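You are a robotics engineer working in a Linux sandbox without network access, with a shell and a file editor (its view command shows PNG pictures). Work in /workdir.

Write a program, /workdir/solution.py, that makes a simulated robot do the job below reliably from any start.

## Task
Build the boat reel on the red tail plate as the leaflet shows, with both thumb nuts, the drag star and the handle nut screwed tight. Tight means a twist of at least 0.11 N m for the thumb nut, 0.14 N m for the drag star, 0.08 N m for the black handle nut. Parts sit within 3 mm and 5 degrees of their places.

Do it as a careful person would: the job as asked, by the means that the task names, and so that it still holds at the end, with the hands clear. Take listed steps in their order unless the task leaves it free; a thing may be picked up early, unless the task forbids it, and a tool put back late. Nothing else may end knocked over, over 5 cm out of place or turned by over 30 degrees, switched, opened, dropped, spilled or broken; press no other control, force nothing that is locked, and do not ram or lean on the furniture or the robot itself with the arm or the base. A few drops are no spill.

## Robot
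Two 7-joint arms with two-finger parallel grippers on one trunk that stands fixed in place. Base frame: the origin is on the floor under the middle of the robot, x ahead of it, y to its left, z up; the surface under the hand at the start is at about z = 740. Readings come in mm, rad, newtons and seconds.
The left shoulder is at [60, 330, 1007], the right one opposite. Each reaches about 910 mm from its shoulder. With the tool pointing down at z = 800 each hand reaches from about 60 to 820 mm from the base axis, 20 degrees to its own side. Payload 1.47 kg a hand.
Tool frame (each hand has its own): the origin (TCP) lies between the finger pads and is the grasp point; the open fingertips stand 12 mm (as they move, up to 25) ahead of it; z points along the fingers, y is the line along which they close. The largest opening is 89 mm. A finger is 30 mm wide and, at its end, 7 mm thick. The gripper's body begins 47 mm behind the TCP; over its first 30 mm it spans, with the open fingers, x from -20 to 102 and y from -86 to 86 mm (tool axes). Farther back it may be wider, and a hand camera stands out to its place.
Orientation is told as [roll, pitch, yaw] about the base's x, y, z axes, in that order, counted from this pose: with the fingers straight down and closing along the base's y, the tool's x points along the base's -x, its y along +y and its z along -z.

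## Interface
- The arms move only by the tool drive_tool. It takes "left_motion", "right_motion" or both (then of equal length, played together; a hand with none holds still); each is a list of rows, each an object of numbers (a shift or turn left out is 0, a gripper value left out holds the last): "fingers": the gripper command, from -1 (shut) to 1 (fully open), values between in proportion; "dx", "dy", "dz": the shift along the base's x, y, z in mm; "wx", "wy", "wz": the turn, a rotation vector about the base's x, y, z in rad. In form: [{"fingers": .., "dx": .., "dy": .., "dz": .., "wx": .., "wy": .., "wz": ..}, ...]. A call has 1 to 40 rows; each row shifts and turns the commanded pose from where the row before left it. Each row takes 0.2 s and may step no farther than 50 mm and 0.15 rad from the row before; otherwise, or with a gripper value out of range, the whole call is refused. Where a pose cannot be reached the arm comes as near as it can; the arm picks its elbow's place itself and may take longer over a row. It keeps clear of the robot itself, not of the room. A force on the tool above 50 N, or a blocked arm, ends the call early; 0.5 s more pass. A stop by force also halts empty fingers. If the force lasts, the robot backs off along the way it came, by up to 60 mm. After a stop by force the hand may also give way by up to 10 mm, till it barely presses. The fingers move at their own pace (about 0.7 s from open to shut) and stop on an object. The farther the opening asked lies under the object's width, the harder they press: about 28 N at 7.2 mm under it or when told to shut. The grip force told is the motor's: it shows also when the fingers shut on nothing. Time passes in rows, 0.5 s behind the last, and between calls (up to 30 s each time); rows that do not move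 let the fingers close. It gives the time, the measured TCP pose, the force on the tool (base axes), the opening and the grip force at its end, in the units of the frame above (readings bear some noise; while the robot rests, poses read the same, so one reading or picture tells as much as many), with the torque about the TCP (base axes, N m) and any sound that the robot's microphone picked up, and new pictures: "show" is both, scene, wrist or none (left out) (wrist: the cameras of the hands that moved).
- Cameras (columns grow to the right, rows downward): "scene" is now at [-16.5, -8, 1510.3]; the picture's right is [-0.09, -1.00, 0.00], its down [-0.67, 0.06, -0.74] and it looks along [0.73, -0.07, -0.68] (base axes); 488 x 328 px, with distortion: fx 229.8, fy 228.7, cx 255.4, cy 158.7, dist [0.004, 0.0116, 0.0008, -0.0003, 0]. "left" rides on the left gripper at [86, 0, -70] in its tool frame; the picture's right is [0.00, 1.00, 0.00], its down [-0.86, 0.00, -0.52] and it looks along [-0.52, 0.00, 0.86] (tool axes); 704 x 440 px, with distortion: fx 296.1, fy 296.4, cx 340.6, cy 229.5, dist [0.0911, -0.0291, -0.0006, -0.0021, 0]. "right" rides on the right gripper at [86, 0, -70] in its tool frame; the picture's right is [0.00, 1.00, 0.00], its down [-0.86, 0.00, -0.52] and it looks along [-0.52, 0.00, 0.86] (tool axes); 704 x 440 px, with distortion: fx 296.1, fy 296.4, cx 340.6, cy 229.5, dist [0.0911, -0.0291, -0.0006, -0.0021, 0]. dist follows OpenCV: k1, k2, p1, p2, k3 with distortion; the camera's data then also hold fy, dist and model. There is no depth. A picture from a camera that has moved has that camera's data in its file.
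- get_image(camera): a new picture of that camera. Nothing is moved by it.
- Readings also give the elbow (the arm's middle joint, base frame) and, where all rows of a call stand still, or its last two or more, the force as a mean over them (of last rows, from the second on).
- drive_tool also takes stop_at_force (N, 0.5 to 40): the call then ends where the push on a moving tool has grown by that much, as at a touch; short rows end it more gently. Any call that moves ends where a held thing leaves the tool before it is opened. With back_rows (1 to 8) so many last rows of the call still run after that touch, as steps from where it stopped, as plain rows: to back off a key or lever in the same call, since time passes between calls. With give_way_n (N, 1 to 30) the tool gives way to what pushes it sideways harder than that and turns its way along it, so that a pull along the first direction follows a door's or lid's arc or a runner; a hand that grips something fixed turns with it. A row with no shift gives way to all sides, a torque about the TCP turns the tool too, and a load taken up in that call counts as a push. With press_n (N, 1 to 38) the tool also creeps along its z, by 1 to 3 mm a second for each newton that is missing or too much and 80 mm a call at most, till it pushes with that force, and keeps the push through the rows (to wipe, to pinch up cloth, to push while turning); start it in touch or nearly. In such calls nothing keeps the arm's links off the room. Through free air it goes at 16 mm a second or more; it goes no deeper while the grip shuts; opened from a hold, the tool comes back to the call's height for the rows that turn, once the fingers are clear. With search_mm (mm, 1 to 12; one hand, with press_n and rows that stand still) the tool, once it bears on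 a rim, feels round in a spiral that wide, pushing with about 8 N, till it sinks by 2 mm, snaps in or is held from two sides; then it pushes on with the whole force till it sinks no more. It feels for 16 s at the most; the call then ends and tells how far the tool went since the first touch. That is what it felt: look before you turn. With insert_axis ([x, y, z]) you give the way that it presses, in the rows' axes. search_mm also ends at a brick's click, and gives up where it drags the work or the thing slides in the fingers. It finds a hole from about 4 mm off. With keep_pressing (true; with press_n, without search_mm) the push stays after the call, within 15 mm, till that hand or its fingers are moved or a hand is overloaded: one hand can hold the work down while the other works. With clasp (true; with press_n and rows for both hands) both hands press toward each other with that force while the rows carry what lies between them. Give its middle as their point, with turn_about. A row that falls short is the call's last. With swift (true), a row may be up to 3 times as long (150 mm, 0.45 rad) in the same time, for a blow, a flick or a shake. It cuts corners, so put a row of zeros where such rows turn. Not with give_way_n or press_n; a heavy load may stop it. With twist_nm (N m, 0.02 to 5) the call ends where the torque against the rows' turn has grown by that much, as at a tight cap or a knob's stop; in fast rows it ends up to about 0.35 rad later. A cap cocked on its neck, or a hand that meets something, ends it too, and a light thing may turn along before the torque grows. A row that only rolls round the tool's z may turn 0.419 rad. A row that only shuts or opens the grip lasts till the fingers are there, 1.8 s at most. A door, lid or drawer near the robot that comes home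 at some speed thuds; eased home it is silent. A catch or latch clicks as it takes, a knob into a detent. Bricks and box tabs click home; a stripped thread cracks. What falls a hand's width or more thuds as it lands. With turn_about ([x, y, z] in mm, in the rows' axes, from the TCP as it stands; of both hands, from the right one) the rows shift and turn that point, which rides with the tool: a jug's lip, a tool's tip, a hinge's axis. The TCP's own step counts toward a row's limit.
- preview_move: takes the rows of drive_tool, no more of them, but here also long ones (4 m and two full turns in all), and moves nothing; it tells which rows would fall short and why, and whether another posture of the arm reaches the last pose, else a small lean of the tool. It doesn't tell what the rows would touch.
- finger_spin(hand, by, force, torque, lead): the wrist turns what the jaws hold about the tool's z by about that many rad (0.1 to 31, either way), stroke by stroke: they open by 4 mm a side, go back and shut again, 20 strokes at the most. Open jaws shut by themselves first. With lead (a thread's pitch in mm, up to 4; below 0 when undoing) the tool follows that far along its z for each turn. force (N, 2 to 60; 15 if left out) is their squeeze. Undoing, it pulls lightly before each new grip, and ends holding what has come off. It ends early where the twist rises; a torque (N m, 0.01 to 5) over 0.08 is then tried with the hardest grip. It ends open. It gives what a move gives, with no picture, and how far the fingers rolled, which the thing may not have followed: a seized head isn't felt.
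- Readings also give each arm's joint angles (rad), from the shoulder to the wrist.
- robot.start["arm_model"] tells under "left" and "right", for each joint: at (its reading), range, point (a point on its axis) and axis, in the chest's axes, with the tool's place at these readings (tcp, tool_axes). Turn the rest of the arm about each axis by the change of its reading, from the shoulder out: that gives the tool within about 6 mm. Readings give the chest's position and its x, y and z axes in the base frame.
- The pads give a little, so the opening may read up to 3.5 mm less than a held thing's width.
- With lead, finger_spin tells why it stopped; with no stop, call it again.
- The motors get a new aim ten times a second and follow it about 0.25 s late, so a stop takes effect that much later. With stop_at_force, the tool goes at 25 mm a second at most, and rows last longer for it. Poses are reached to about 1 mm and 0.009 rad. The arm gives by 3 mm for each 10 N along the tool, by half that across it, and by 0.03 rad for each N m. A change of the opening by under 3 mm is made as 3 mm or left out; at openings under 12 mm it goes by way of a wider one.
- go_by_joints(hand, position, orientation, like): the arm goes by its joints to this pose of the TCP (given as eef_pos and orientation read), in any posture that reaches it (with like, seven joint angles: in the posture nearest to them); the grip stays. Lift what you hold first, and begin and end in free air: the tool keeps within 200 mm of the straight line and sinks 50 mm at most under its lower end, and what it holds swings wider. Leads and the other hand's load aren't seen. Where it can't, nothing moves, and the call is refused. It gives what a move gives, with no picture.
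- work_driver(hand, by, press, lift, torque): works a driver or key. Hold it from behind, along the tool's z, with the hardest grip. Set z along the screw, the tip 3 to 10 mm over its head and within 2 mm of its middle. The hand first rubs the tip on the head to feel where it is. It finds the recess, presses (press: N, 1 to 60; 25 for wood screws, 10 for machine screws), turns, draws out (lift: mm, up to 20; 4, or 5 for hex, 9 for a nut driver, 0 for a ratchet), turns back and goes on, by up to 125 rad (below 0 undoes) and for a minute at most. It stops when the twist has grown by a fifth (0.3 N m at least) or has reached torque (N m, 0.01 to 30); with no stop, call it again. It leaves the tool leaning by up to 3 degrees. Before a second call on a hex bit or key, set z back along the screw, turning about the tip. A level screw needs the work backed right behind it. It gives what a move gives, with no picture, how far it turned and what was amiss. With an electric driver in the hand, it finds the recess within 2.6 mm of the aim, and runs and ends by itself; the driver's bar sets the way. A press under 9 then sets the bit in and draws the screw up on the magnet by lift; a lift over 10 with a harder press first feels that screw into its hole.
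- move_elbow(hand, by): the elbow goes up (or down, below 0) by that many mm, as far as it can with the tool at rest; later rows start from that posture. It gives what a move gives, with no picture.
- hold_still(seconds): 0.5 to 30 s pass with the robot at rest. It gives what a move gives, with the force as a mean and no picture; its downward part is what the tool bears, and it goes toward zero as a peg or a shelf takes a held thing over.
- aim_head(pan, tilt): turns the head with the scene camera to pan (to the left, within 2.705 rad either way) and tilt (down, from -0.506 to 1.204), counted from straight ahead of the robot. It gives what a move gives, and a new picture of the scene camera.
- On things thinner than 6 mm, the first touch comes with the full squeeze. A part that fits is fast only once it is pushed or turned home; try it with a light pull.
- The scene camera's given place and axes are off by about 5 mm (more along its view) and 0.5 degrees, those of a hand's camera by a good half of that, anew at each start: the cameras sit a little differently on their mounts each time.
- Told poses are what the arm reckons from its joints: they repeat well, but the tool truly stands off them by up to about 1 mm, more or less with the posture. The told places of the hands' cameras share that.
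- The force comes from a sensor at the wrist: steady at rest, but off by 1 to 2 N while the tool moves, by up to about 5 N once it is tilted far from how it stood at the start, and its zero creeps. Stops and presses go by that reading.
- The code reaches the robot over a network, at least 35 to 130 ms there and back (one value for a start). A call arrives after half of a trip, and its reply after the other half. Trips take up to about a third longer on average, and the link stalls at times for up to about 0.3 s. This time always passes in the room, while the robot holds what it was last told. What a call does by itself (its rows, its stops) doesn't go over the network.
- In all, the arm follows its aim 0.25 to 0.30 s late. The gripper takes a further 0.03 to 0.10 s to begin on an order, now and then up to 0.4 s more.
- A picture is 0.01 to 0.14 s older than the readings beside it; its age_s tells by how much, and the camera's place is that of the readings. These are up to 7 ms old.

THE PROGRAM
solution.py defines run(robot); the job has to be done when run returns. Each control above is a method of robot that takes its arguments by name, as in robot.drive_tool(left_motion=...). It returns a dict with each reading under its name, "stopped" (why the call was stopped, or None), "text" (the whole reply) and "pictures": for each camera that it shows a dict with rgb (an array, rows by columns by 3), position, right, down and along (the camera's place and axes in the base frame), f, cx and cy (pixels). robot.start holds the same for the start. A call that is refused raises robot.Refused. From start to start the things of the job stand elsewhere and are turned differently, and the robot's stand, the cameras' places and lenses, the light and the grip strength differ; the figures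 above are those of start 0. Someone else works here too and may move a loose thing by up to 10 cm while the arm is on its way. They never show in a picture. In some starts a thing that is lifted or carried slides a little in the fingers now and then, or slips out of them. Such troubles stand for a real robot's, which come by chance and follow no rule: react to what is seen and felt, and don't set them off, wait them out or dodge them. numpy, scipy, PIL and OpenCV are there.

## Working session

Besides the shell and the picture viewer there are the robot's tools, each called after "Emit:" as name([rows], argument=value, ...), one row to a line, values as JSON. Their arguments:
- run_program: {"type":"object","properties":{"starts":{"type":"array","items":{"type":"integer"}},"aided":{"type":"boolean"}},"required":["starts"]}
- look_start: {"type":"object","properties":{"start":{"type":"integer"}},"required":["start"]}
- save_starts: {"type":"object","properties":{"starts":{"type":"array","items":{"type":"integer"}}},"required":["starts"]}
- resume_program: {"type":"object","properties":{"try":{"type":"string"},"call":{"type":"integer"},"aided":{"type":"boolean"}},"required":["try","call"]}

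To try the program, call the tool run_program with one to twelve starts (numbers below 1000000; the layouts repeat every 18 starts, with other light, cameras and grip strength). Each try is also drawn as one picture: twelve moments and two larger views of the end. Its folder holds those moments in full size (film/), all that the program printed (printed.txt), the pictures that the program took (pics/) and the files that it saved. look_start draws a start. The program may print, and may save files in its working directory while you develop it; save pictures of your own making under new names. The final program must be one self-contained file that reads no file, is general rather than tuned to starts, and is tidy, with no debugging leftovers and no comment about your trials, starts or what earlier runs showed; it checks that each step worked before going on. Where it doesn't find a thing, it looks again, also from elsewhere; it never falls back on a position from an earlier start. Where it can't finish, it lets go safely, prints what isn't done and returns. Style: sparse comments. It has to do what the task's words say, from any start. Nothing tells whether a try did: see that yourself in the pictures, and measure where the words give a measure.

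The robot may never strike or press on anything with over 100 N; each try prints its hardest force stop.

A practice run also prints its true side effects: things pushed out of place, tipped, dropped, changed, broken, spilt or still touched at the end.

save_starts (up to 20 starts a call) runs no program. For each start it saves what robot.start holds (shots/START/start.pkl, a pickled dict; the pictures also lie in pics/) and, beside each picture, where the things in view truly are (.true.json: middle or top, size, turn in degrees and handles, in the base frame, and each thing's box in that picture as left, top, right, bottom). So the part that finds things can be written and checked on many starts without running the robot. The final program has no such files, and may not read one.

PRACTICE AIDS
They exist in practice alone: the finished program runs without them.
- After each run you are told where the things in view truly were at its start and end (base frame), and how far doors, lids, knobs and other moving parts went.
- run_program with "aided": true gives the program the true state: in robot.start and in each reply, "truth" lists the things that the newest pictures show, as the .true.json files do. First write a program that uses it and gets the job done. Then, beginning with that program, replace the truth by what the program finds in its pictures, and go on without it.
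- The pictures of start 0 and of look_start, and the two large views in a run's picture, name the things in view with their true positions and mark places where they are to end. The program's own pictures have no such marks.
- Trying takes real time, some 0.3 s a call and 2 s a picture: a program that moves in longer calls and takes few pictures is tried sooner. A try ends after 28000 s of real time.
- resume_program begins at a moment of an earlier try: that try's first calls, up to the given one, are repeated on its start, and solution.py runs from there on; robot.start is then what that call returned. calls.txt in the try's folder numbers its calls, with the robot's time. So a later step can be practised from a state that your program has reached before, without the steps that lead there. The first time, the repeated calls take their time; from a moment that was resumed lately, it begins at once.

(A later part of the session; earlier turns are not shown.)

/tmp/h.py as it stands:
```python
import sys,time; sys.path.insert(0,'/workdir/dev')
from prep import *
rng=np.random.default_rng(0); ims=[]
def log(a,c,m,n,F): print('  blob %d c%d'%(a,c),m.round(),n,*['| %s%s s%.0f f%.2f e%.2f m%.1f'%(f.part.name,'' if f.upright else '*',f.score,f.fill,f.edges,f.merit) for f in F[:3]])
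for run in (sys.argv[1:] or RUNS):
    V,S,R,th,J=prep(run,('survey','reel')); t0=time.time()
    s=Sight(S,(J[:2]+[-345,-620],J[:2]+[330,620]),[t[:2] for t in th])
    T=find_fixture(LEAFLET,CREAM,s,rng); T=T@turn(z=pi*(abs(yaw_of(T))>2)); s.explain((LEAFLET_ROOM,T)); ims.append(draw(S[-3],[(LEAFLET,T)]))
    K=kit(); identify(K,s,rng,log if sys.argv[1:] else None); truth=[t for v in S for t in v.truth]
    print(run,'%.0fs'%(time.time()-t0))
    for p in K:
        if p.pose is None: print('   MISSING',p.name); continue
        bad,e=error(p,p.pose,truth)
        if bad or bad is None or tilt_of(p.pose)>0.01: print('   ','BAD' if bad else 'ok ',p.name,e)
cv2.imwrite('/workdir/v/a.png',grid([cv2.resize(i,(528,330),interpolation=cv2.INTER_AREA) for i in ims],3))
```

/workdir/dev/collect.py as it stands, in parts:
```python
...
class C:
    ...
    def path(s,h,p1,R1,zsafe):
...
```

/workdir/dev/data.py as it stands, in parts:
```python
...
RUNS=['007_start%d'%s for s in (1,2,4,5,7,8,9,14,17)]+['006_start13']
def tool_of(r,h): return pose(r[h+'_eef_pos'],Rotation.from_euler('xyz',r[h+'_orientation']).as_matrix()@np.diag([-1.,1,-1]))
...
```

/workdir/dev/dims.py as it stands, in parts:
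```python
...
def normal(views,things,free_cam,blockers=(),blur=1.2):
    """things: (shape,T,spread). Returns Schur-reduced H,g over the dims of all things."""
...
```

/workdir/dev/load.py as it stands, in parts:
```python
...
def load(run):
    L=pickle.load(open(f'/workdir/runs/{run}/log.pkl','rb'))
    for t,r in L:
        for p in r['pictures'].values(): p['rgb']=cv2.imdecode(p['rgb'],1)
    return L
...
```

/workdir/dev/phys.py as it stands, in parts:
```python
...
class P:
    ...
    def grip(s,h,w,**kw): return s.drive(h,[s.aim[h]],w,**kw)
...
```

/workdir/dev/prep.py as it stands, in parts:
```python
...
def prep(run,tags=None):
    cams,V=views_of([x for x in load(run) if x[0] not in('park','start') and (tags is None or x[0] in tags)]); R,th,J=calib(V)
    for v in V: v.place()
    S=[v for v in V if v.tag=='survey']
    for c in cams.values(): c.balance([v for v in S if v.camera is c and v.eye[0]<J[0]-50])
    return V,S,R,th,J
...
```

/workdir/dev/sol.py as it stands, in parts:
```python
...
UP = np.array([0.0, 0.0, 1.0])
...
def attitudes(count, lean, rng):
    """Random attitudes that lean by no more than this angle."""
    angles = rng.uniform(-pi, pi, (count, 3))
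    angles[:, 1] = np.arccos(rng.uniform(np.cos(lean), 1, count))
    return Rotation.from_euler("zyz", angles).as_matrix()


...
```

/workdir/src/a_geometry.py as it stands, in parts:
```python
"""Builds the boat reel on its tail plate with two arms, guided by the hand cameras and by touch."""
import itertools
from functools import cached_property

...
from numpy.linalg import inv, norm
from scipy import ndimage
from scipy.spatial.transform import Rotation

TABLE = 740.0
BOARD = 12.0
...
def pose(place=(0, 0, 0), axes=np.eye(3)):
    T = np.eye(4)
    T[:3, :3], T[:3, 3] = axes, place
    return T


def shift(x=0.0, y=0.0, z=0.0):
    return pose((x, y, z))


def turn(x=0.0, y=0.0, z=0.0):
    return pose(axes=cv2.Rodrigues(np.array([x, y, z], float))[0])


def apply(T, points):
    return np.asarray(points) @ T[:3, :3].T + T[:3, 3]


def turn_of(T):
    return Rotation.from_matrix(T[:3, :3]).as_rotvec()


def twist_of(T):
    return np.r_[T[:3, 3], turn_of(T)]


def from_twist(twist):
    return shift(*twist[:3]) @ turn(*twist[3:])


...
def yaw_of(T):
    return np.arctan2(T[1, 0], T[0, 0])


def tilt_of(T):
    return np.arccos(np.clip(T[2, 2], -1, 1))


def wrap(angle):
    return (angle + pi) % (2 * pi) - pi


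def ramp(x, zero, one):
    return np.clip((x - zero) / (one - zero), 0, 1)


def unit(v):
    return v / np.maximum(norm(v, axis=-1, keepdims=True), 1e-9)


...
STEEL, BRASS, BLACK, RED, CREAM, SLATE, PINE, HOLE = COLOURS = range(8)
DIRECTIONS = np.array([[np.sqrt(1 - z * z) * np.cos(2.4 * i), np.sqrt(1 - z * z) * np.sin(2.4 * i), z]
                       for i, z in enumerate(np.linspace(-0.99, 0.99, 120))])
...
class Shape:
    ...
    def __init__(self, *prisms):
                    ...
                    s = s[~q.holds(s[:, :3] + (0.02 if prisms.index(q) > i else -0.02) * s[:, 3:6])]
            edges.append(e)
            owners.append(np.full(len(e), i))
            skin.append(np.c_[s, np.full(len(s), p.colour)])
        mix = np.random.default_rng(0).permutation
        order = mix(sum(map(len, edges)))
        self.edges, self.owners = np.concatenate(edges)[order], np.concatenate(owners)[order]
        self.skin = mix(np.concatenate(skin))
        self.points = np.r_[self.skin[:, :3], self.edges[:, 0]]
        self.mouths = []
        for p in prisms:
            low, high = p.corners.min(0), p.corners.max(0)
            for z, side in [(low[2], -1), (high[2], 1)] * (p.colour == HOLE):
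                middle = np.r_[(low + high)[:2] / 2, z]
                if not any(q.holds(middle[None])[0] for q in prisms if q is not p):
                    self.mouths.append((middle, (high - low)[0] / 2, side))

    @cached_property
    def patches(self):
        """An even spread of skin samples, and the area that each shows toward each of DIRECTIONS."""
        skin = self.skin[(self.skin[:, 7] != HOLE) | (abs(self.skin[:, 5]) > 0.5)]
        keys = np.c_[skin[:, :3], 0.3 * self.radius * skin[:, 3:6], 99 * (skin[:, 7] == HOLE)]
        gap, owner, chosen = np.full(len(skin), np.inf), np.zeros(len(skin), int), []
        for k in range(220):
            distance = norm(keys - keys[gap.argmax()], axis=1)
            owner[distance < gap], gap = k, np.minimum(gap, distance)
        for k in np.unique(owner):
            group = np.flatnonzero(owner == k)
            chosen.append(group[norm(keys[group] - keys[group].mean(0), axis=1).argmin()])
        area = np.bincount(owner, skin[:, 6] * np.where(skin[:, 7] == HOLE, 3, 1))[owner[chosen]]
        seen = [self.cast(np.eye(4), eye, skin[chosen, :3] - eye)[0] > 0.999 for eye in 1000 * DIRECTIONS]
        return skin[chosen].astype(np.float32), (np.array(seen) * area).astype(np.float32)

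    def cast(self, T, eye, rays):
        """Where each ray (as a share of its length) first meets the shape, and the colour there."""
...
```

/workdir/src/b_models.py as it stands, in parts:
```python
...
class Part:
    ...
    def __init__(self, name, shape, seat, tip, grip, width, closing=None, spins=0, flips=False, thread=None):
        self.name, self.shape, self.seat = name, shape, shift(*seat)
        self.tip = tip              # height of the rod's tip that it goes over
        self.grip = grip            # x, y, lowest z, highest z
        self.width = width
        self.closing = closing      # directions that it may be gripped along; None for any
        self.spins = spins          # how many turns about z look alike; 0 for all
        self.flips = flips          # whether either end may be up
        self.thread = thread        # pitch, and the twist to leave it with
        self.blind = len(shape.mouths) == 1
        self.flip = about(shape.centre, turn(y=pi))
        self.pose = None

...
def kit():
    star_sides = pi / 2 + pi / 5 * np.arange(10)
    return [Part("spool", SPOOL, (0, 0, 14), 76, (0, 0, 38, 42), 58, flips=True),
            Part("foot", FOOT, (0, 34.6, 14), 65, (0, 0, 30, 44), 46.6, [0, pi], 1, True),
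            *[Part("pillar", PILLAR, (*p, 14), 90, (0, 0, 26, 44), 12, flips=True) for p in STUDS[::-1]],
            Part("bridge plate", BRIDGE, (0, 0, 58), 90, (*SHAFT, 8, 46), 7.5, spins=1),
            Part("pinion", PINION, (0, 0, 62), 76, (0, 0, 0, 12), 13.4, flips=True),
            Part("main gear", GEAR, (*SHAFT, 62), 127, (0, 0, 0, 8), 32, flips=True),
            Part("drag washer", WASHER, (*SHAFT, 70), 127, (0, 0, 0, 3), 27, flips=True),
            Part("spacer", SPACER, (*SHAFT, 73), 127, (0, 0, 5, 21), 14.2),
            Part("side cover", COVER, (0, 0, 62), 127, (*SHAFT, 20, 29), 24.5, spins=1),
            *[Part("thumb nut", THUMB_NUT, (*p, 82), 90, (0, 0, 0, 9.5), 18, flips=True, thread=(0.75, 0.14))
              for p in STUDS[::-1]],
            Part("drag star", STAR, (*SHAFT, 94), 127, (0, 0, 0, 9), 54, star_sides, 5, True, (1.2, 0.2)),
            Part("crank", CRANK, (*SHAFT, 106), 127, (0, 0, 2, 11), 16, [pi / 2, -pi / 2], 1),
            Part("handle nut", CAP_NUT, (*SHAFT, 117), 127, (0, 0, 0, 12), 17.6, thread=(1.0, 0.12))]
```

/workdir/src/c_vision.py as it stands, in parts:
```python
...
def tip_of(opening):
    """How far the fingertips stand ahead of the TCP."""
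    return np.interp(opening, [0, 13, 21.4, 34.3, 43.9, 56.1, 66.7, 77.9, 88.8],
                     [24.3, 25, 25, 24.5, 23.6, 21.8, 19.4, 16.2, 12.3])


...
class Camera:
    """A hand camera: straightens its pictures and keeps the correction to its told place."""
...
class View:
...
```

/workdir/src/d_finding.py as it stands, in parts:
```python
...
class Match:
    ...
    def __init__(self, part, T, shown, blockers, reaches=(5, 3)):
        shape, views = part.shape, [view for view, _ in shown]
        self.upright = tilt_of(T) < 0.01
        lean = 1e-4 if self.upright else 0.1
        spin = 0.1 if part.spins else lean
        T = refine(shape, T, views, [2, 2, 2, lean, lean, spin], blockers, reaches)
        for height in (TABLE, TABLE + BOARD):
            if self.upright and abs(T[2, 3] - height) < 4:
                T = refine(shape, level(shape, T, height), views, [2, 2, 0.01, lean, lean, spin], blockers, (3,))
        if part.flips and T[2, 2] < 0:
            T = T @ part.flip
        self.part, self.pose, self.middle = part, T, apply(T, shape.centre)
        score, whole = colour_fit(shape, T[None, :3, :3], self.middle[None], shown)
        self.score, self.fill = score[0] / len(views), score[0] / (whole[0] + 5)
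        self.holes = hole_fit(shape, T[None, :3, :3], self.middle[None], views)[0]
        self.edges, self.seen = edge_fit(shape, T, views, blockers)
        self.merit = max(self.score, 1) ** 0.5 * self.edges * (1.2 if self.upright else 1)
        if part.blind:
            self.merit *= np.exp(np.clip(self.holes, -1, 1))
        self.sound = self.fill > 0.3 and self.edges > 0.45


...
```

View /workdir/v/b.png

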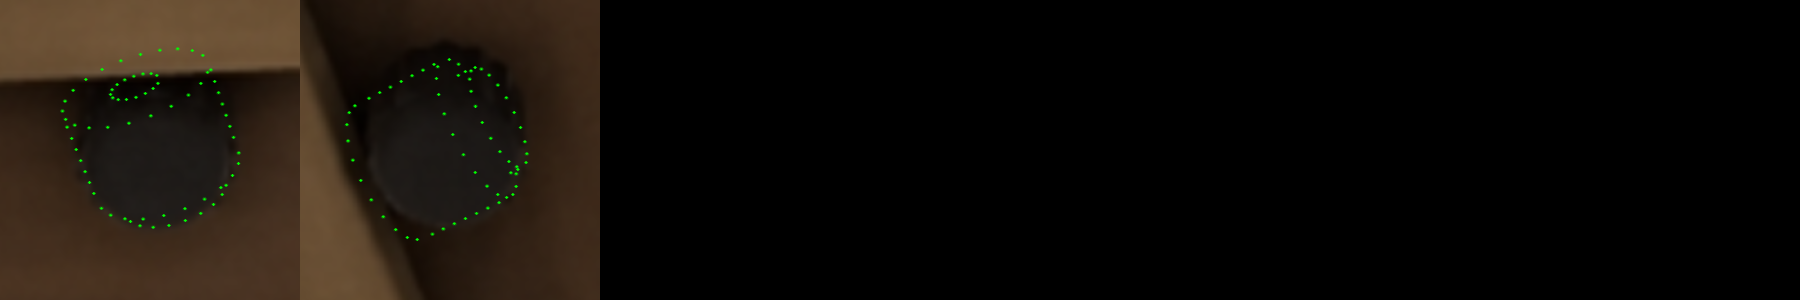

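```bash
cd /workdir; sed -i 's/self.merit \*= np.exp(np.clip(self.holes, -1, 1))/self.merit *= np.exp(np.clip(self.holes, -1, 1) \/ 2)/' src/d_finding.py
cat > /tmp/k.py <<'E'
import sys; sys.path.insert(0,'/workdir/dev')
from data import *
L=pickle.load(open('/workdir/runs/007_start4/log.pkl','rb')); m=L[0][1]['arm_model']
for h in m if isinstance(m,dict) else []:
    if h in('left','right'):
        J=m[h]['joints'] if 'joints' in m[h] else m[h]
        print(h,[j['range'] for j in J]); print([np.round(j['point']) for j in J]) if h=='left' else 0
def wrist(sh,T):
    back=T[:3,3]-247*T[:3,2]; fore=unit(back-sh); z=T[:3,2]
    for k in range(3):
        side=unit(fore-z*(fore@z)); w=back-76*side; L=norm(w-sh); d=(w-sh)/L; up=unit(UP-d*d[2])
        c=np.clip((L*L+352**2-297**2)/(2*L*352),-1,1); fore=d*c-up*np.sqrt(1-c*c)
    v=-fore@T[:3,:3]
    return L,np.arctan2(v[1],v[0])%(2*pi),np.arccos(fore@z),w-352*fore
R=[]
for run in RUNS:
    for tag,r in pickle.load(open(f'/workdir/runs/{run}/log.pkl','rb'))[2:]:
        for h in r['pictures']:
            if h=='scene': continue
            T=tool_of(r,h); s=1 if h=='left' else -1; j=r[h+'_joint angles']; L,psi,b,e=wrist(np.array([60,330*s,1007]),T)
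            R.append([L,wrap(psi-pi-s*j[6]),b,j[5],b-abs(j[5]),norm(e-r[h+'_elbow']),tilt_of(T@turn(x=pi)),j[1],j[2]])
R=np.array(R); print(len(R)); print(np.percentile(R,[0,1,10,50,90,99,100],axis=0)); m=R[:,2]>0.6; print(np.percentile(R[m],[0,1,10,50,90,99,100],axis=0))
print(R[np.argsort(-abs(R[:,1]))[:6]])
E
python /tmp/k.py
```

```text
Traceback (most recent call last):
  File "/tmp/k.py", line 7, in <module>
    print(h,[j['range'] for j in J]); print([np.round(j['point']) for j in J]) if h=='left' else 0
             ~^^^^^^^^^
TypeError: string indices must be integers, not 'str'
```

```bash
cd /workdir; python - <<'E'
s=open('/tmp/k.py').read()
i=s.index("for h in m if"); j=s.index("def wrist")
open('/tmp/k.py','w').write(s[:i]+"print(str(m['left'])[:1200])\n"+s[j:])
E
python /tmp/k.py
```

```text
{'at': [0.67754, -0.28763, -0.24435, 2.00503, -0.06929, 1.41686, -2.68693], 'range': [[-3.05433, 3.05433], [-2.02458, 2.05949], [-3.05433, 3.05433], [-0.05236, 3.15905], [-3.05433, 3.05433], [-1.65806, 3.10669], [-3.05433, 3.05433]], 'point': [[60.0, 330.0, 0.0], [60.0, 330.0, 0.0], [-4.8, 382.1, 281.0], [41.2, 361.4, 295.4], [358.5, 212.7, 319.2], [358.5, 212.7, 319.2], [426.8, 179.4, 222.2]], 'axis': [[0.0, 0.0, -1.0], [0.6269, 0.7791, 0.0], [0.221, -0.1779, -0.9589], [0.4276, 0.9013, -0.0686], [-0.8882, 0.4331, 0.1536], [0.4383, 0.8989, -0.0003], [0.0003, 0.0001, 1.0]], 'slides': [False, False, False, False, False, False, False], 'tcp': [426.7, 179.3, 72.4], 'tool_axes': [[-1.0, -0.001, 0.0003], [-0.001, 1.0, -0.0001], [-0.0003, -0.0001, -1.0]]}
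590
[[154.81  -0.75   0.21   0.04  -0.36   0.36   0.    -1.23  -1.57]
 [228.81  -0.5    0.39   0.16  -0.18   1.53   0.    -1.02  -0.83]
 [323.13  -0.28   0.57   0.35   0.06   4.68   0.    -0.49  -0.33]
 [480.88   0.     1.     0.83   0.21  37.36   0.01   0.44   0.36]
 [609.87   0.33   1.39   1.22   0.23 105.75   0.5    0.91   1.24]
 [632.5    0.62   1.65   1.52   0.28 204.71   0.6    1.1    2.53]
 [635.33   0.95   1.81   1.75   0.33 242.69   0.6    1.43   2.69]]
[[211.45  -0.72   0.6    0.32  -0.36   0.36   0.    -1.23  -1.38]
 [229.62  -0.48   0.61   0.41  -0.19   1.61   0.    -1.02  -0.83]
 [322.39  -0.26   0.74   0.52   0.05   6.27   0.    -0.5   -0.29]
 [501.62   0.02   1.05   0.89   0.21  39.15   0.     0.5    0.38]
 [613.33   0.35   1.39   1.24   0.23 110.35   0.33   0.93   1.25]
 [632.51   0.61   1.66   1.58   0.28 204.78   0.5    1.11   2.52]
 [635.33   0.68   1.81   1.75   0.33 242.69   0.6    1.43   2.69]]
[[437.03   0.95   0.21   0.3   -0.09 117.27   0.6    0.66   0.73]
 [467.75   0.88   0.29   0.34  -0.06 122.21   0.6   -0.73   2.4 ]
 [464.17  -0.75   0.26   0.2    0.05  77.91   0.6   -0.64   2.69]
 [425.82  -0.72   0.92   1.19  -0.26 242.69   0.    -1.02   1.76]
 [408.07   0.68   0.99   1.17  -0.18 228.05   0.     0.89   1.47]
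 [384.98   0.66   0.9    1.01  -0.11 204.7    0.    -0.78   1.76]]
```

```bash
cd /workdir; cat > src/e_arms.py <<'E'

# ---------------------------------------------------------------- the arms

DOWN = turn(y=pi)
EYE = np.array([86.0, 0.0, -70.0])


def tool_pose(place, lean, yaw):
    return shift(*place) @ turn(*lean) @ turn(z=yaw) @ DOWN


def lean_and_yaw(T):
    axis = np.cross(-UP, T[:3, 2])
    lean = unit(axis) * np.arctan2(norm(axis), -T[2, 2])
    return lean, yaw_of(turn(*-lean) @ T @ DOWN)


def line(A, B, step, swing=0.1, winding=None):
    """Poses from just after A to B."""
    (lean_a, yaw_a), (lean_b, yaw_b) = lean_and_yaw(A), lean_and_yaw(B)
    yaw = wrap(yaw_b - yaw_a) if winding is None else winding
    count = int(max(norm(B[:3, 3] - A[:3, 3]) / step, (norm(lean_b - lean_a) + abs(yaw)) / swing)) + 1
    return [tool_pose(A[:3, 3] + u * (B - A)[:3, 3], lean_a + u * (lean_b - lean_a), yaw_a + u * yaw)
            for u in np.arange(1, count + 1) / count]


class Hand:
    """The room that a hand takes up between two openings, as boxes in its frame, mirrored in y."""

    def __init__(self, narrow, wide):
        a, b, tip = narrow / 2, wide / 2, tip_of(narrow)
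        boxes = np.array([(-15, 15, a, b + 7, tip - 40, tip),
                          (-11, 11, a + 7, b + 13.5, tip - 42, tip - 6),
                          (-19, 19, a + 2, b + 26, tip - 58, tip - 39),
                          (-19, 19, min(a + 2, 10), min(b + 45, 86), -80, tip - 53),
                          (-21, 21, 0, 45, -77, -47),
                          (-35, 35, 0, 52, -150, -77),
                          (-58, 0, 0, 19, -150, -76),
                          (0, 112, 0, 22, -130, -50),
                          (-55, 55, 0, 55, -300, -150)])
        self.low, self.high = boxes[:, None, 0::2], boxes[:, None, 1::2]
        self.corners = np.array([(x, s * y, z) for box in boxes for s in (-1, 1)
                                 for x, y, z in itertools.product(*box.reshape(3, 2))])

    def gap(self, points):
        points = np.c_[points[:, 0], abs(points[:, 1]), points[:, 2]]
        points = points[(points[:, 1] < 100) & (points[:, 2] < 40) & (abs(points[:, 0] - 27) < 100)]
        outside = np.maximum(np.maximum(self.low - points, points - self.high), 0)
        return np.sqrt(np.einsum("bnk,bnk->bn", outside, outside).min(initial=225))


class Arm:
    def __init__(self, name, reply):
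        self.name, self.side = name, 1 if name == "left" else -1
        self.shoulder = np.array([60, 330 * self.side, 1007])
        self.home = tool_pose((540, 460 * self.side, 980), np.zeros(3), pi)
        self.camera = Camera(reply["pictures"][name])
        self.read(reply)
        self.aim, self.held, self.grip = self.tool, None, None

    def read(self, reply):
        axes = Rotation.from_euler("xyz", reply[self.name + "_orientation"]).as_matrix()
        self.tool = pose(reply[self.name + "_eef_pos"], axes) @ DOWN
        self.opening = reply[self.name + "_gripper_width"]
        self.force = np.array(reply[self.name + "_wrist_force"])
        self.joints = np.array(reply[self.name + "_joint angles"])

    def wrist(self, T):
        """For poses of the tool: the wrist's middle, the forearm's direction and that from the wrist to the tool."""
        along = T[..., :3, 2]
        flange = T[..., :3, 3] - 247 * along
        forearm = unit(flange - self.shoulder)
        for _ in range(2):
            offset = unit(forearm - along * (forearm * along).sum(-1, keepdims=True))
            middle = flange - 76 * offset
            span = norm(middle - self.shoulder, axis=-1, keepdims=True)
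            straight = (middle - self.shoulder) / span
            cosine = np.clip((span ** 2 + 352 ** 2 - 297 ** 2) / (2 * 352 * span), -1, 1)
            forearm = straight * cosine - unit(UP - straight * straight[..., 2:]) * np.sqrt(1 - cosine ** 2)
        return middle, forearm, offset

    def posture(self, T):
        """For poses of the tool: how far the wrist is from the shoulder, its roll and its bend."""
        middle, forearm, offset = self.wrist(T)
        roll = np.arctan2((forearm * T[..., :3, 1]).sum(-1), (forearm * T[..., :3, 0]).sum(-1))
        outward = (offset * unit((middle - self.shoulder) * [1, 1, 0])).sum(-1)
        bend = np.arccos(np.clip((forearm * T[..., :3, 2]).sum(-1), -1, 1)) * (outward > 0.2)
        return norm(middle - self.shoulder, axis=-1), roll, bend

    def strain(self, T):
        """A cost for poses of the tool, endless where they are out of reach."""
        span, roll, bend = self.posture(T)
        cost = ramp(span, 590, 640) ** 2 + ramp(span, 330, 220) + (roll / 2.2) ** 4 + 2 * ramp(bend, 0.8, 0.45)
        return np.where((span < 641) & (span > 220) & (abs(roll) < 2.3) & (bend > 0.45), cost, np.inf)

    def winding(self, goal):
        """The turn about the vertical that leads to the goal without passing the wrist's stop."""
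        yaw = lean_and_yaw(goal)[1] - lean_and_yaw(self.aim)[1]
        roll = self.posture(goal)[1] - self.side * self.joints[6]
        return roll + wrap(yaw - roll)


class Rig:
    """The robot, with both arms' readings and aims kept up to date."""

    def __init__(self, robot):
        self.robot = robot
        self.arms = [Arm(name, robot.start) for name in ("left", "right")]
        self.stopped, self.views = None, []

    def take(self, reply):
        self.stopped = reply["stopped"]
        for arm in self.arms:
            arm.read(reply)
        self.views = [View(arm.camera, reply["pictures"][arm.name], arm.tool, arm.opening)
                      for arm in self.arms if arm.name in reply["pictures"]]

    def drive(self, paths, opening=None, look=False, **options):
        """Plays the arms' paths together. Returns whether they ran to their end."""
        length = max(map(len, paths.values()))
        for first in range(0, length, 40):
            last = min(first + 40, length)
            for arm, path in paths.items():
                rows = []
                for i in range(first, last):
                    T = path[min(i, len(path) - 1)]
                    step = np.r_[T[:3, 3] - arm.aim[:3, 3], turn_of(T @ inv(arm.aim))]
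                    rows.append(dict(zip(("dx", "dy", "dz", "wx", "wy", "wz"), step.round(6).tolist())))
                    arm.aim = T
                if opening is not None:
                    rows[0]["fingers"] = float(np.clip(opening / 44.4 - 1, -1, 1))
                options[arm.name + "_motion"] = rows
            self.take(self.robot.drive_tool(show="wrist" if look and last == length else "none", **options))
            if self.stopped:
                for arm in paths:
                    arm.aim = arm.tool
                return False
        return True

    def fly(self, paths, opening=None, look=False):
        """Plays paths through free air, and corrects the aims by where the hands end."""
        if not self.drive({arm: path + path[-1:] for arm, path in paths.items()}, opening, look, swift=True):
            return False
        for arm in paths:
            error = twist_of(inv(arm.aim) @ arm.tool)
            arm.aim = arm.aim @ from_twist(error * (1 if norm(error[:3]) > 1 or norm(error[3:]) > 0.009 else 0.3))
        return True

    def slide(self, arm, goal, step, force=None, **options):
        """Goes straight to the goal, or till the tool meets this force."""
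        if force:
            options["stop_at_force"] = force
        return self.drive({arm: line(arm.aim, goal, step)}, **options)

    def fingers(self, arm, opening):
        self.drive({arm: [arm.aim]}, opening)

    def unwind(self, arm):
        """Brings an arm home in its usual posture."""
        try:
            self.take(self.robot.go_by_joints(hand=arm.name, position=arm.home[:3, 3].tolist(), orientation=[0, 0, pi],
                                              like=[-0.23, 0.2, 0, 1.8, 0, 1.2, -0.2]))
            arm.aim = arm.tool
        except self.robot.Refused:
            self.fly({arm: line(arm.aim, arm.home, 50, 0.3, arm.winding(arm.home))})
E
cat > src/f_plans.py <<'E'

# ---------------------------------------------------------------- planning

BACK = 55.0     # how far a hand stands back along its fingers before a grasp and after a release
SPARE = 9.0     # how much wider than a part the fingers open


class Room:
    """What a hand must keep clear of: the table, the slabs on it and the points of all other things."""

    def __init__(self, slabs, things):
        self.heights = np.zeros((1600, 1300), np.uint8)
        for shape, T in slabs:
            outline = apply(T, shape.prisms[0].corners)[:, :2] + [0, 800]
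            cv2.fillConvexPoly(self.heights, cv2.convexHull(np.rint(outline).astype(np.int32)), int(BOARD))
        cloud = np.concatenate([apply(T, shape.edges[:, 0]) for shape, T in slabs]
                               + [apply(T, shape.cloud) for shape, T in things])
        self.cloud = cloud[np.argsort(cloud[:, 2])]

    def near(self, point, radius):
        room = copy.copy(self)
        room.cloud = self.cloud[norm(self.cloud[:, :2] - point[:2], axis=1) < radius]
        return room

    def above_ground(self, points):
        u, v = np.clip(points[..., 0], 0, 1299).astype(int), np.clip(points[..., 1] + 800, 0, 1599).astype(int)
        return (points[..., 2] - TABLE - self.heights[v, u]).min(-1)

    def gap(self, arm, T, hand):
        corners = apply(T, hand.corners)
        gap = self.above_ground(corners)
        points = self.cloud[np.searchsorted(self.cloud[:, 2], corners[:, 2].min() - 15):]
        if T[2, 2] > -0.9:
            wrist = arm.wrist(T)[0]
            gap = min(gap, wrist[2] - TABLE - 85, norm(points - wrist, axis=1).min(initial=99) - 70)
        return min(gap, hand.gap((points - T[:3, 3]) @ T[:3, :3])) if gap > 0 else gap

    def gap_to(self, shape, T):
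        """The gap to the box round a carried shape."""
        corners = apply(T, shape.corners)
        points = apply(inv(T), self.cloud[np.searchsorted(self.cloud[:, 2], corners[:, 2].min() - 15):])
        outside = np.maximum(abs(points - shape.centre) - np.ptp(shape.corners, axis=0) / 2, 0)
        return min(self.above_ground(corners), norm(outside, axis=1).min(initial=99))


def route(arm, goal, room, opening):
    """A clear path that rises, crosses and sinks to the goal; None if there is none."""
    hand, yaw = Hand(min(opening, arm.opening), max(opening, arm.opening)), arm.winding(goal)
    step, swing = (40, 0.2) if arm.held else (55, 0.3)

    def clear(poses, margin, load):
        span, _, bend = arm.posture(np.array(poses))
        return (span < 646).all() and (bend > 0.25).all() and all(
            room.gap(arm, T, hand) > margin and (not load or room.gap_to(load.shape, T @ arm.grip) > margin)
            for T in poses[::-1])

    rises = (0, 15, 35, 60, 100, 150)
    for margin in (12, 5):
        for first, last, detour in sorted(itertools.product(rises, rises, (0, 70, 150)), key=sum):
            A, B = shift(z=first) @ arm.aim, shift(z=last) @ goal
            middle = shift(x=-detour) @ line(A, B, 2, 0.02, yaw)[len(line(A, B, 2, 0.02, yaw)) // 2]
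            half = yaw / 2 + wrap(lean_and_yaw(middle)[1] - lean_and_yaw(A)[1] - yaw / 2)
            legs = [(A, middle, half), (middle, B, yaw - half)] if detour else [(A, B, yaw)]
            if (clear([A, B], margin, arm.held) and clear(line(B, goal, 15), 0.3, None)
                    and clear([T for P, Q, a in legs for T in line(P, Q, 15, 0.1, a)], margin, arm.held)):
                path = [T for P, Q, a in legs for T in line(P, Q, step, swing, a)]
                return ((line(arm.aim, A, step) + [A] if first else []) + path
                        + ([B] + line(B, goal, step) if last else []))
    return None


def viewpoint(arms, point, distance, room, things, eyes, rng):
    """An arm and a pose from which its camera sees the point well, and not from where these eyes did."""
    count = 3000
    axes = attitudes(count, 0.75, rng) @ DOWN[:3, :3]
    pitch, aside = rng.uniform(0.1, 0.7, count), rng.normal(size=count) * 0.2
    sight = unit(np.c_[-np.sin(pitch), aside, np.cos(pitch)])
    away = rng.uniform(distance, distance + 110, count)
    tools = np.tile(np.eye(4), (count, 1, 1))
    tools[:, :3, :3] = axes
    tools[:, :3, 3] = point - np.einsum("nij,nj->ni", axes, EYE + sight * away[:, None])
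    sight = np.einsum("nij,nj->ni", axes, sight)
    cost = (away - distance) / 50 + 2 * abs(aside) + 2 * abs(np.arccos(-sight[:, 2]) - 0.6) + 3 * (1 + axes[:, 2, 2])
    cost += sum(4 * ramp(norm(sight - unit(point - eye), axis=1), 0.9, 0) for eye in eyes)
    options = [(c, arm, i) for arm, extra in arms for i, c in enumerate(
        cost + extra + arm.strain(tools) + 0.15 * abs(arm.posture(tools)[1] - arm.side * arm.joints[6])) if c < np.inf]
    best, hand = (np.inf, None, None), Hand(89, 89)
    for cost, arm, i in sorted(options, key=lambda option: option[0])[:600]:
        if cost < best[0] and room.gap(arm, tools[i], hand) > 14:
            eye = apply(tools[i], EYE)
            rays = point + 8 * DIRECTIONS[::12] - eye
            for shape, T in things:
                cost += 4 * (shape.cast(T, eye, rays)[0] < (0.95 if PINE in shape.colours else 9)).mean()
            best = min(best, (cost, arm, tools[i]), key=lambda option: option[0])
    return best[1:]


def holds(part, pitches):
    """Where the pads may sit on a part: the tool's poses about its grip line, and their costs."""
    low, high = part.grip[2:]
    heights = np.arange(low - 12, high + 12, 1 if high - low < 15 else 2.5)
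    pitch, aside, height = (a.ravel() for a in np.meshgrid(pitches, np.arange(-21, 22, 3), heights))
    z = np.linspace(low, high, 30) - height[:, None]
    sine, cosine = np.sin(pitch)[:, None], np.cos(pitch)[:, None]
    across, deep = -aside[:, None] * cosine - z * sine, -aside[:, None] * sine + z * cosine
    covered = (abs(across) <= part.slack) & (deep > 0.3) & (deep < 36)
    length, wanted = covered.mean(1) * (high - low), min(high - low, 14)
    middle = (across * covered).sum(1) / np.maximum(covered.sum(1), 1)
    shallow = ramp((deep * covered).max(1), 5, 1)
    cost = 5 * ramp(length, wanted, 0) ** 2 - 0.02 * length + (middle / 10) ** 2 + shallow
    good = length > 0.38 * wanted
    tools = np.tile(np.eye(4), (good.sum(), 1, 1))
    tools[:, :3, :3] = Rotation.from_rotvec(pitch[good, None] * [0, 1, 0]).as_matrix()
    tools[:, 0, 3], tools[:, 2, 3] = aside[good], height[good]
    return tools @ DOWN @ shift(z=-tip_of(part.width)), cost[good], pitch[good]


def tightness(gap):
    return 3 * ramp(gap, 3.5, 0) ** 2 if gap > 0.6 else np.inf


def way_cost(arm, T, room, hand, back=True):
    """The cost of the hand's gaps in this pose and on the way back along its fingers."""
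    cost = tightness(room.gap(arm, T, hand))
    for distance in (BACK / 2, BACK) * back:
        if cost < np.inf:
            cost = max(cost, tightness(room.gap(arm, T @ shift(z=-distance), hand)))
    return cost


class Plan:
    """The grasp is the tool's pose in the part's frame; the goal is the part's pose at its release."""

    def __init__(self, cost, arm, start, grasp, goal, parks):
        self.cost, self.arm, self.start, self.grasp, self.goal, self.parks = cost, arm, start, grasp, goal, parks


def yaws(count):
    return np.array([turn(z=2 * pi * k / count) for k in range(count)])


def to_seat(part, seat, arm, grasp, room):
    """The cheapest way to seat a part that is held so: cost and goal."""
    hand, rise = Hand(part.width, part.width + SPARE), shift(z=part.tip - part.seat[2, 3] + 8)
    goals = seat[None] if part.spins == 1 else seat @ yaws(24)
    strokes = [turn(z=-a) for a in ((0, 0.8, 1.6) if part.thread else (0,))]
    tools = goals @ grasp
    strain = np.max([arm.strain(P) for P in (rise @ tools, tools @ shift(z=-BACK * (not part.thread)),
                                             *[goals @ S @ grasp for S in strokes])], axis=0)
    drops = [d for d in (0, 3, 7, 12, 20) if d == 0 or not part.thread and d < rise[2, 3] - 20]
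    best = np.inf, None
    for i, drop in sorted(itertools.product(range(len(goals)), drops), key=lambda o: strain[o[0]] + o[1] / 4):
        cost, goal = strain[i] + drop / 4, shift(z=drop) @ goals[i]
        if cost >= best[0] - 0.1:
            break
        for S in strokes:
            if cost < best[0]:
                cost += way_cost(arm, goal @ S @ grasp, room, hand, not part.thread) / len(strokes)
        if cost < best[0]:
            best = cost, goal
    return best


def to_table(part, start, spot, arm, grasp, room):
    """The cheapest way to set a part down that is held so, upright if it can be: cost and goal."""
    hand, shape = Hand(part.width, part.width + SPARE), part.shape
    pivot = apply(grasp, (0, 1, 0)) - grasp[:3, 3]
    rests = [(a / 20, a) for a in (0, 10, 20, 30) if a <= part.settles]
    if tilt_of(start) > 1:
        rests += [(5 if tilt_of(start) > 2.2 else 12, 90), (6 if tilt_of(start) > 2.2 else 14, 78)]
    best = np.inf, None
    for (extra, angle), sign in itertools.product(rests, (1, -1)):
        T = turn(*sign * np.radians(angle) * pivot)
        if (T @ grasp)[2, 2] > -0.45 or angle == 0 and sign < 0:
            continue
        T = shift(*-apply(T, shape.centre)[:2], -apply(T, shape.corners)[:, 2].min()) @ T
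        drop = max(0, 1.5 - apply(T @ grasp, hand.corners)[:, 2].min())
        goals = shift(*spot[:2], TABLE + drop) @ yaws(16) @ T
        costs = extra + (drop / 3) ** 2 + arm.strain(goals @ grasp) + arm.strain(shift(z=60) @ goals @ grasp)
        for i in np.argsort(costs)[:5] if drop < 7 else ():
            if costs[i] < best[0] and way_cost(arm, goals[i] @ grasp, room, hand) < np.inf:
                best = costs[i], goals[i]
    return best


def plan_move(part, arms, room, destination, pitches, shunned, limit):
    """The cheapest grasp that suits both where the part lies and one of the destination's goals."""
    hand, options, known = Hand(part.width, part.width + SPARE + 3), [], {}
    local, hold_costs, pitch = holds(part, pitches)
    starts = [part.pose] + [part.pose @ part.flip] * (part.flips and tilt_of(part.pose) > 1)
    closings = np.arange(24) * pi / 12 if part.closing is None else part.closing
    for (arm, extra), start, closing in itertools.product(arms, starts, closings):
        frame = shift(*part.grip[:2]) @ turn(z=closing - pi / 2)
        chosen = np.flatnonzero((start @ frame)[2, :3] @ local[:, :3, 2].T < -0.45)
        tools = start @ frame @ local[chosen]
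        lean = np.arccos(-tools[:, 2, 2].clip(-1, 1))
        ground = room.above_ground(hand.corners[::2] @ tools[:, :3, :3].transpose(0, 2, 1) + tools[:, None, :3, 3])
        cost = hold_costs[chosen] + extra + 1.5 * lean + np.maximum(arm.strain(tools), arm.strain(tools @ shift(z=-BACK)))
        cost += np.where(np.isfinite(arm.strain(shift(z=35) @ tools)) & (ground > 0.6), 0, np.inf)
        cost += sum(2 * ramp(norm(tools[:, :3, 1] - T[:3, 1], axis=1), 0.6, 0) for T in shunned)
        options += [(c + 0.5 * min(abs(pitch[i]), 1), arm, start, frame, i, closing)
                    for c, i in zip(cost, chosen) if c < limit]
    around, best = room.near(part.pose[:3, 3], 300), None
    options.sort(key=lambda option: option[0])
    for cost, arm, start, frame, i, closing in options[:1500] + options[1500::1 + len(options) // 5000]:
        key = arm, i, id(start), closing * (part.spins == 1)
        if cost >= limit:
            break
        if cost + known.get(key, (0,))[0] >= limit:
            continue
        grasp = frame @ local[i]
        own = apply(inv(grasp), part.shape.cloud)
        cost += tightness(hand.gap(own[(abs(own[:, 1]) > part.width / 2 + 1.2) | (own[:, 2] < -30)]))
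        if cost < limit:
            cost += way_cost(arm, start @ grasp, around, hand)
        if cost < limit:
            if key not in known:
                more, goal = destination(arm, start, grasp)
                known[key] = more, None if goal is None else goal @ grasp
            if cost + known[key][0] < limit:
                limit = cost + known[key][0] - 0.15
                best = Plan(limit, arm, start, grasp, known[key][1] @ inv(grasp), False)
    return best


def plan_strokes(part, seat, arms, room):
    """How to turn a nut on its rod: the arm, the grasp, and the nut's yaws that a stroke runs from and to."""
    hand, turns = Hand(part.width, part.width + SPARE), yaws(48)
    local, costs, pitch = holds(part, np.radians(np.arange(-24, 25, 4)))
    costs, best = costs + 4 * abs(pitch), (np.inf,)
    for i, (arm, extra) in itertools.product(np.argsort(costs)[:400], arms):
        if costs[i] + extra + 1.5 >= best[0]:
            continue
        tools = seat @ turns @ local[i]
        fine = np.isfinite(arm.strain(tools) + arm.strain(shift(z=9) @ tools))
        gaps = np.zeros(48)
        for k in np.flatnonzero(fine) if fine.sum() > 7 else ():
            gaps[k] = room.gap(arm, tools[k], hand)
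        for first in np.flatnonzero((gaps > 1) & (np.roll(gaps, 1) <= 1)):
            run = np.roll(gaps, -first)
            count = min(np.argmin(run > 1), 31)
            cost = costs[i] + extra + 45 / count + tightness(run[:count].min())
            if count > 7 and cost < best[0]:
                best = cost, arm, local[i], (first + count - 1) * pi / 24, first * pi / 24
    return best[1:]
E
python - <<'E'
s=open('src/a_geometry.py').read()
s=s.replace("import itertools\n","import copy\nimport itertools\n").replace("from scipy import ndimage\n","")
s=s.replace('''    @cached_property
    def patches''','''    @cached_property
    def cloud(self):
        """Points all over the shape, to keep clear of."""
        points = np.r_[self.edges[:, 0], self.skin[:, :3]]
        cells = np.round(points / (10 if self.radius > 200 else 2))
        return points[np.unique(cells, axis=0, return_index=True)[1]]

    @cached_property
    def patches''').replace("        self.points = np.r_[self.skin[:, :3], self.edges[:, 0]]\n","")
open('src/a_geometry.py','w').write(s)
s=open('src/b_models.py').read()
s=s.replace("        self.flip = about","""        self.slack = 3 if spins == 5 else 12     # how far off the pads' middle the grip line may lie
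        self.settles = 0 if spins == 1 else np.degrees(np.arctan2(width / 2, shape.centre[2])) * 0.6
        self.flip = about""")
s=s.replace("(0, 0, 38, 42), 58","(0, 0, 34, 42), 58").replace("(0, 0, 30, 44), 46.6","(0, 0, 0, 44), 46.6").replace("(0, 0, 26, 44), 12","(0, 0, 0, 44), 12")
open('src/b_models.py','w').write(s)
E
```

```text
(no output)
```

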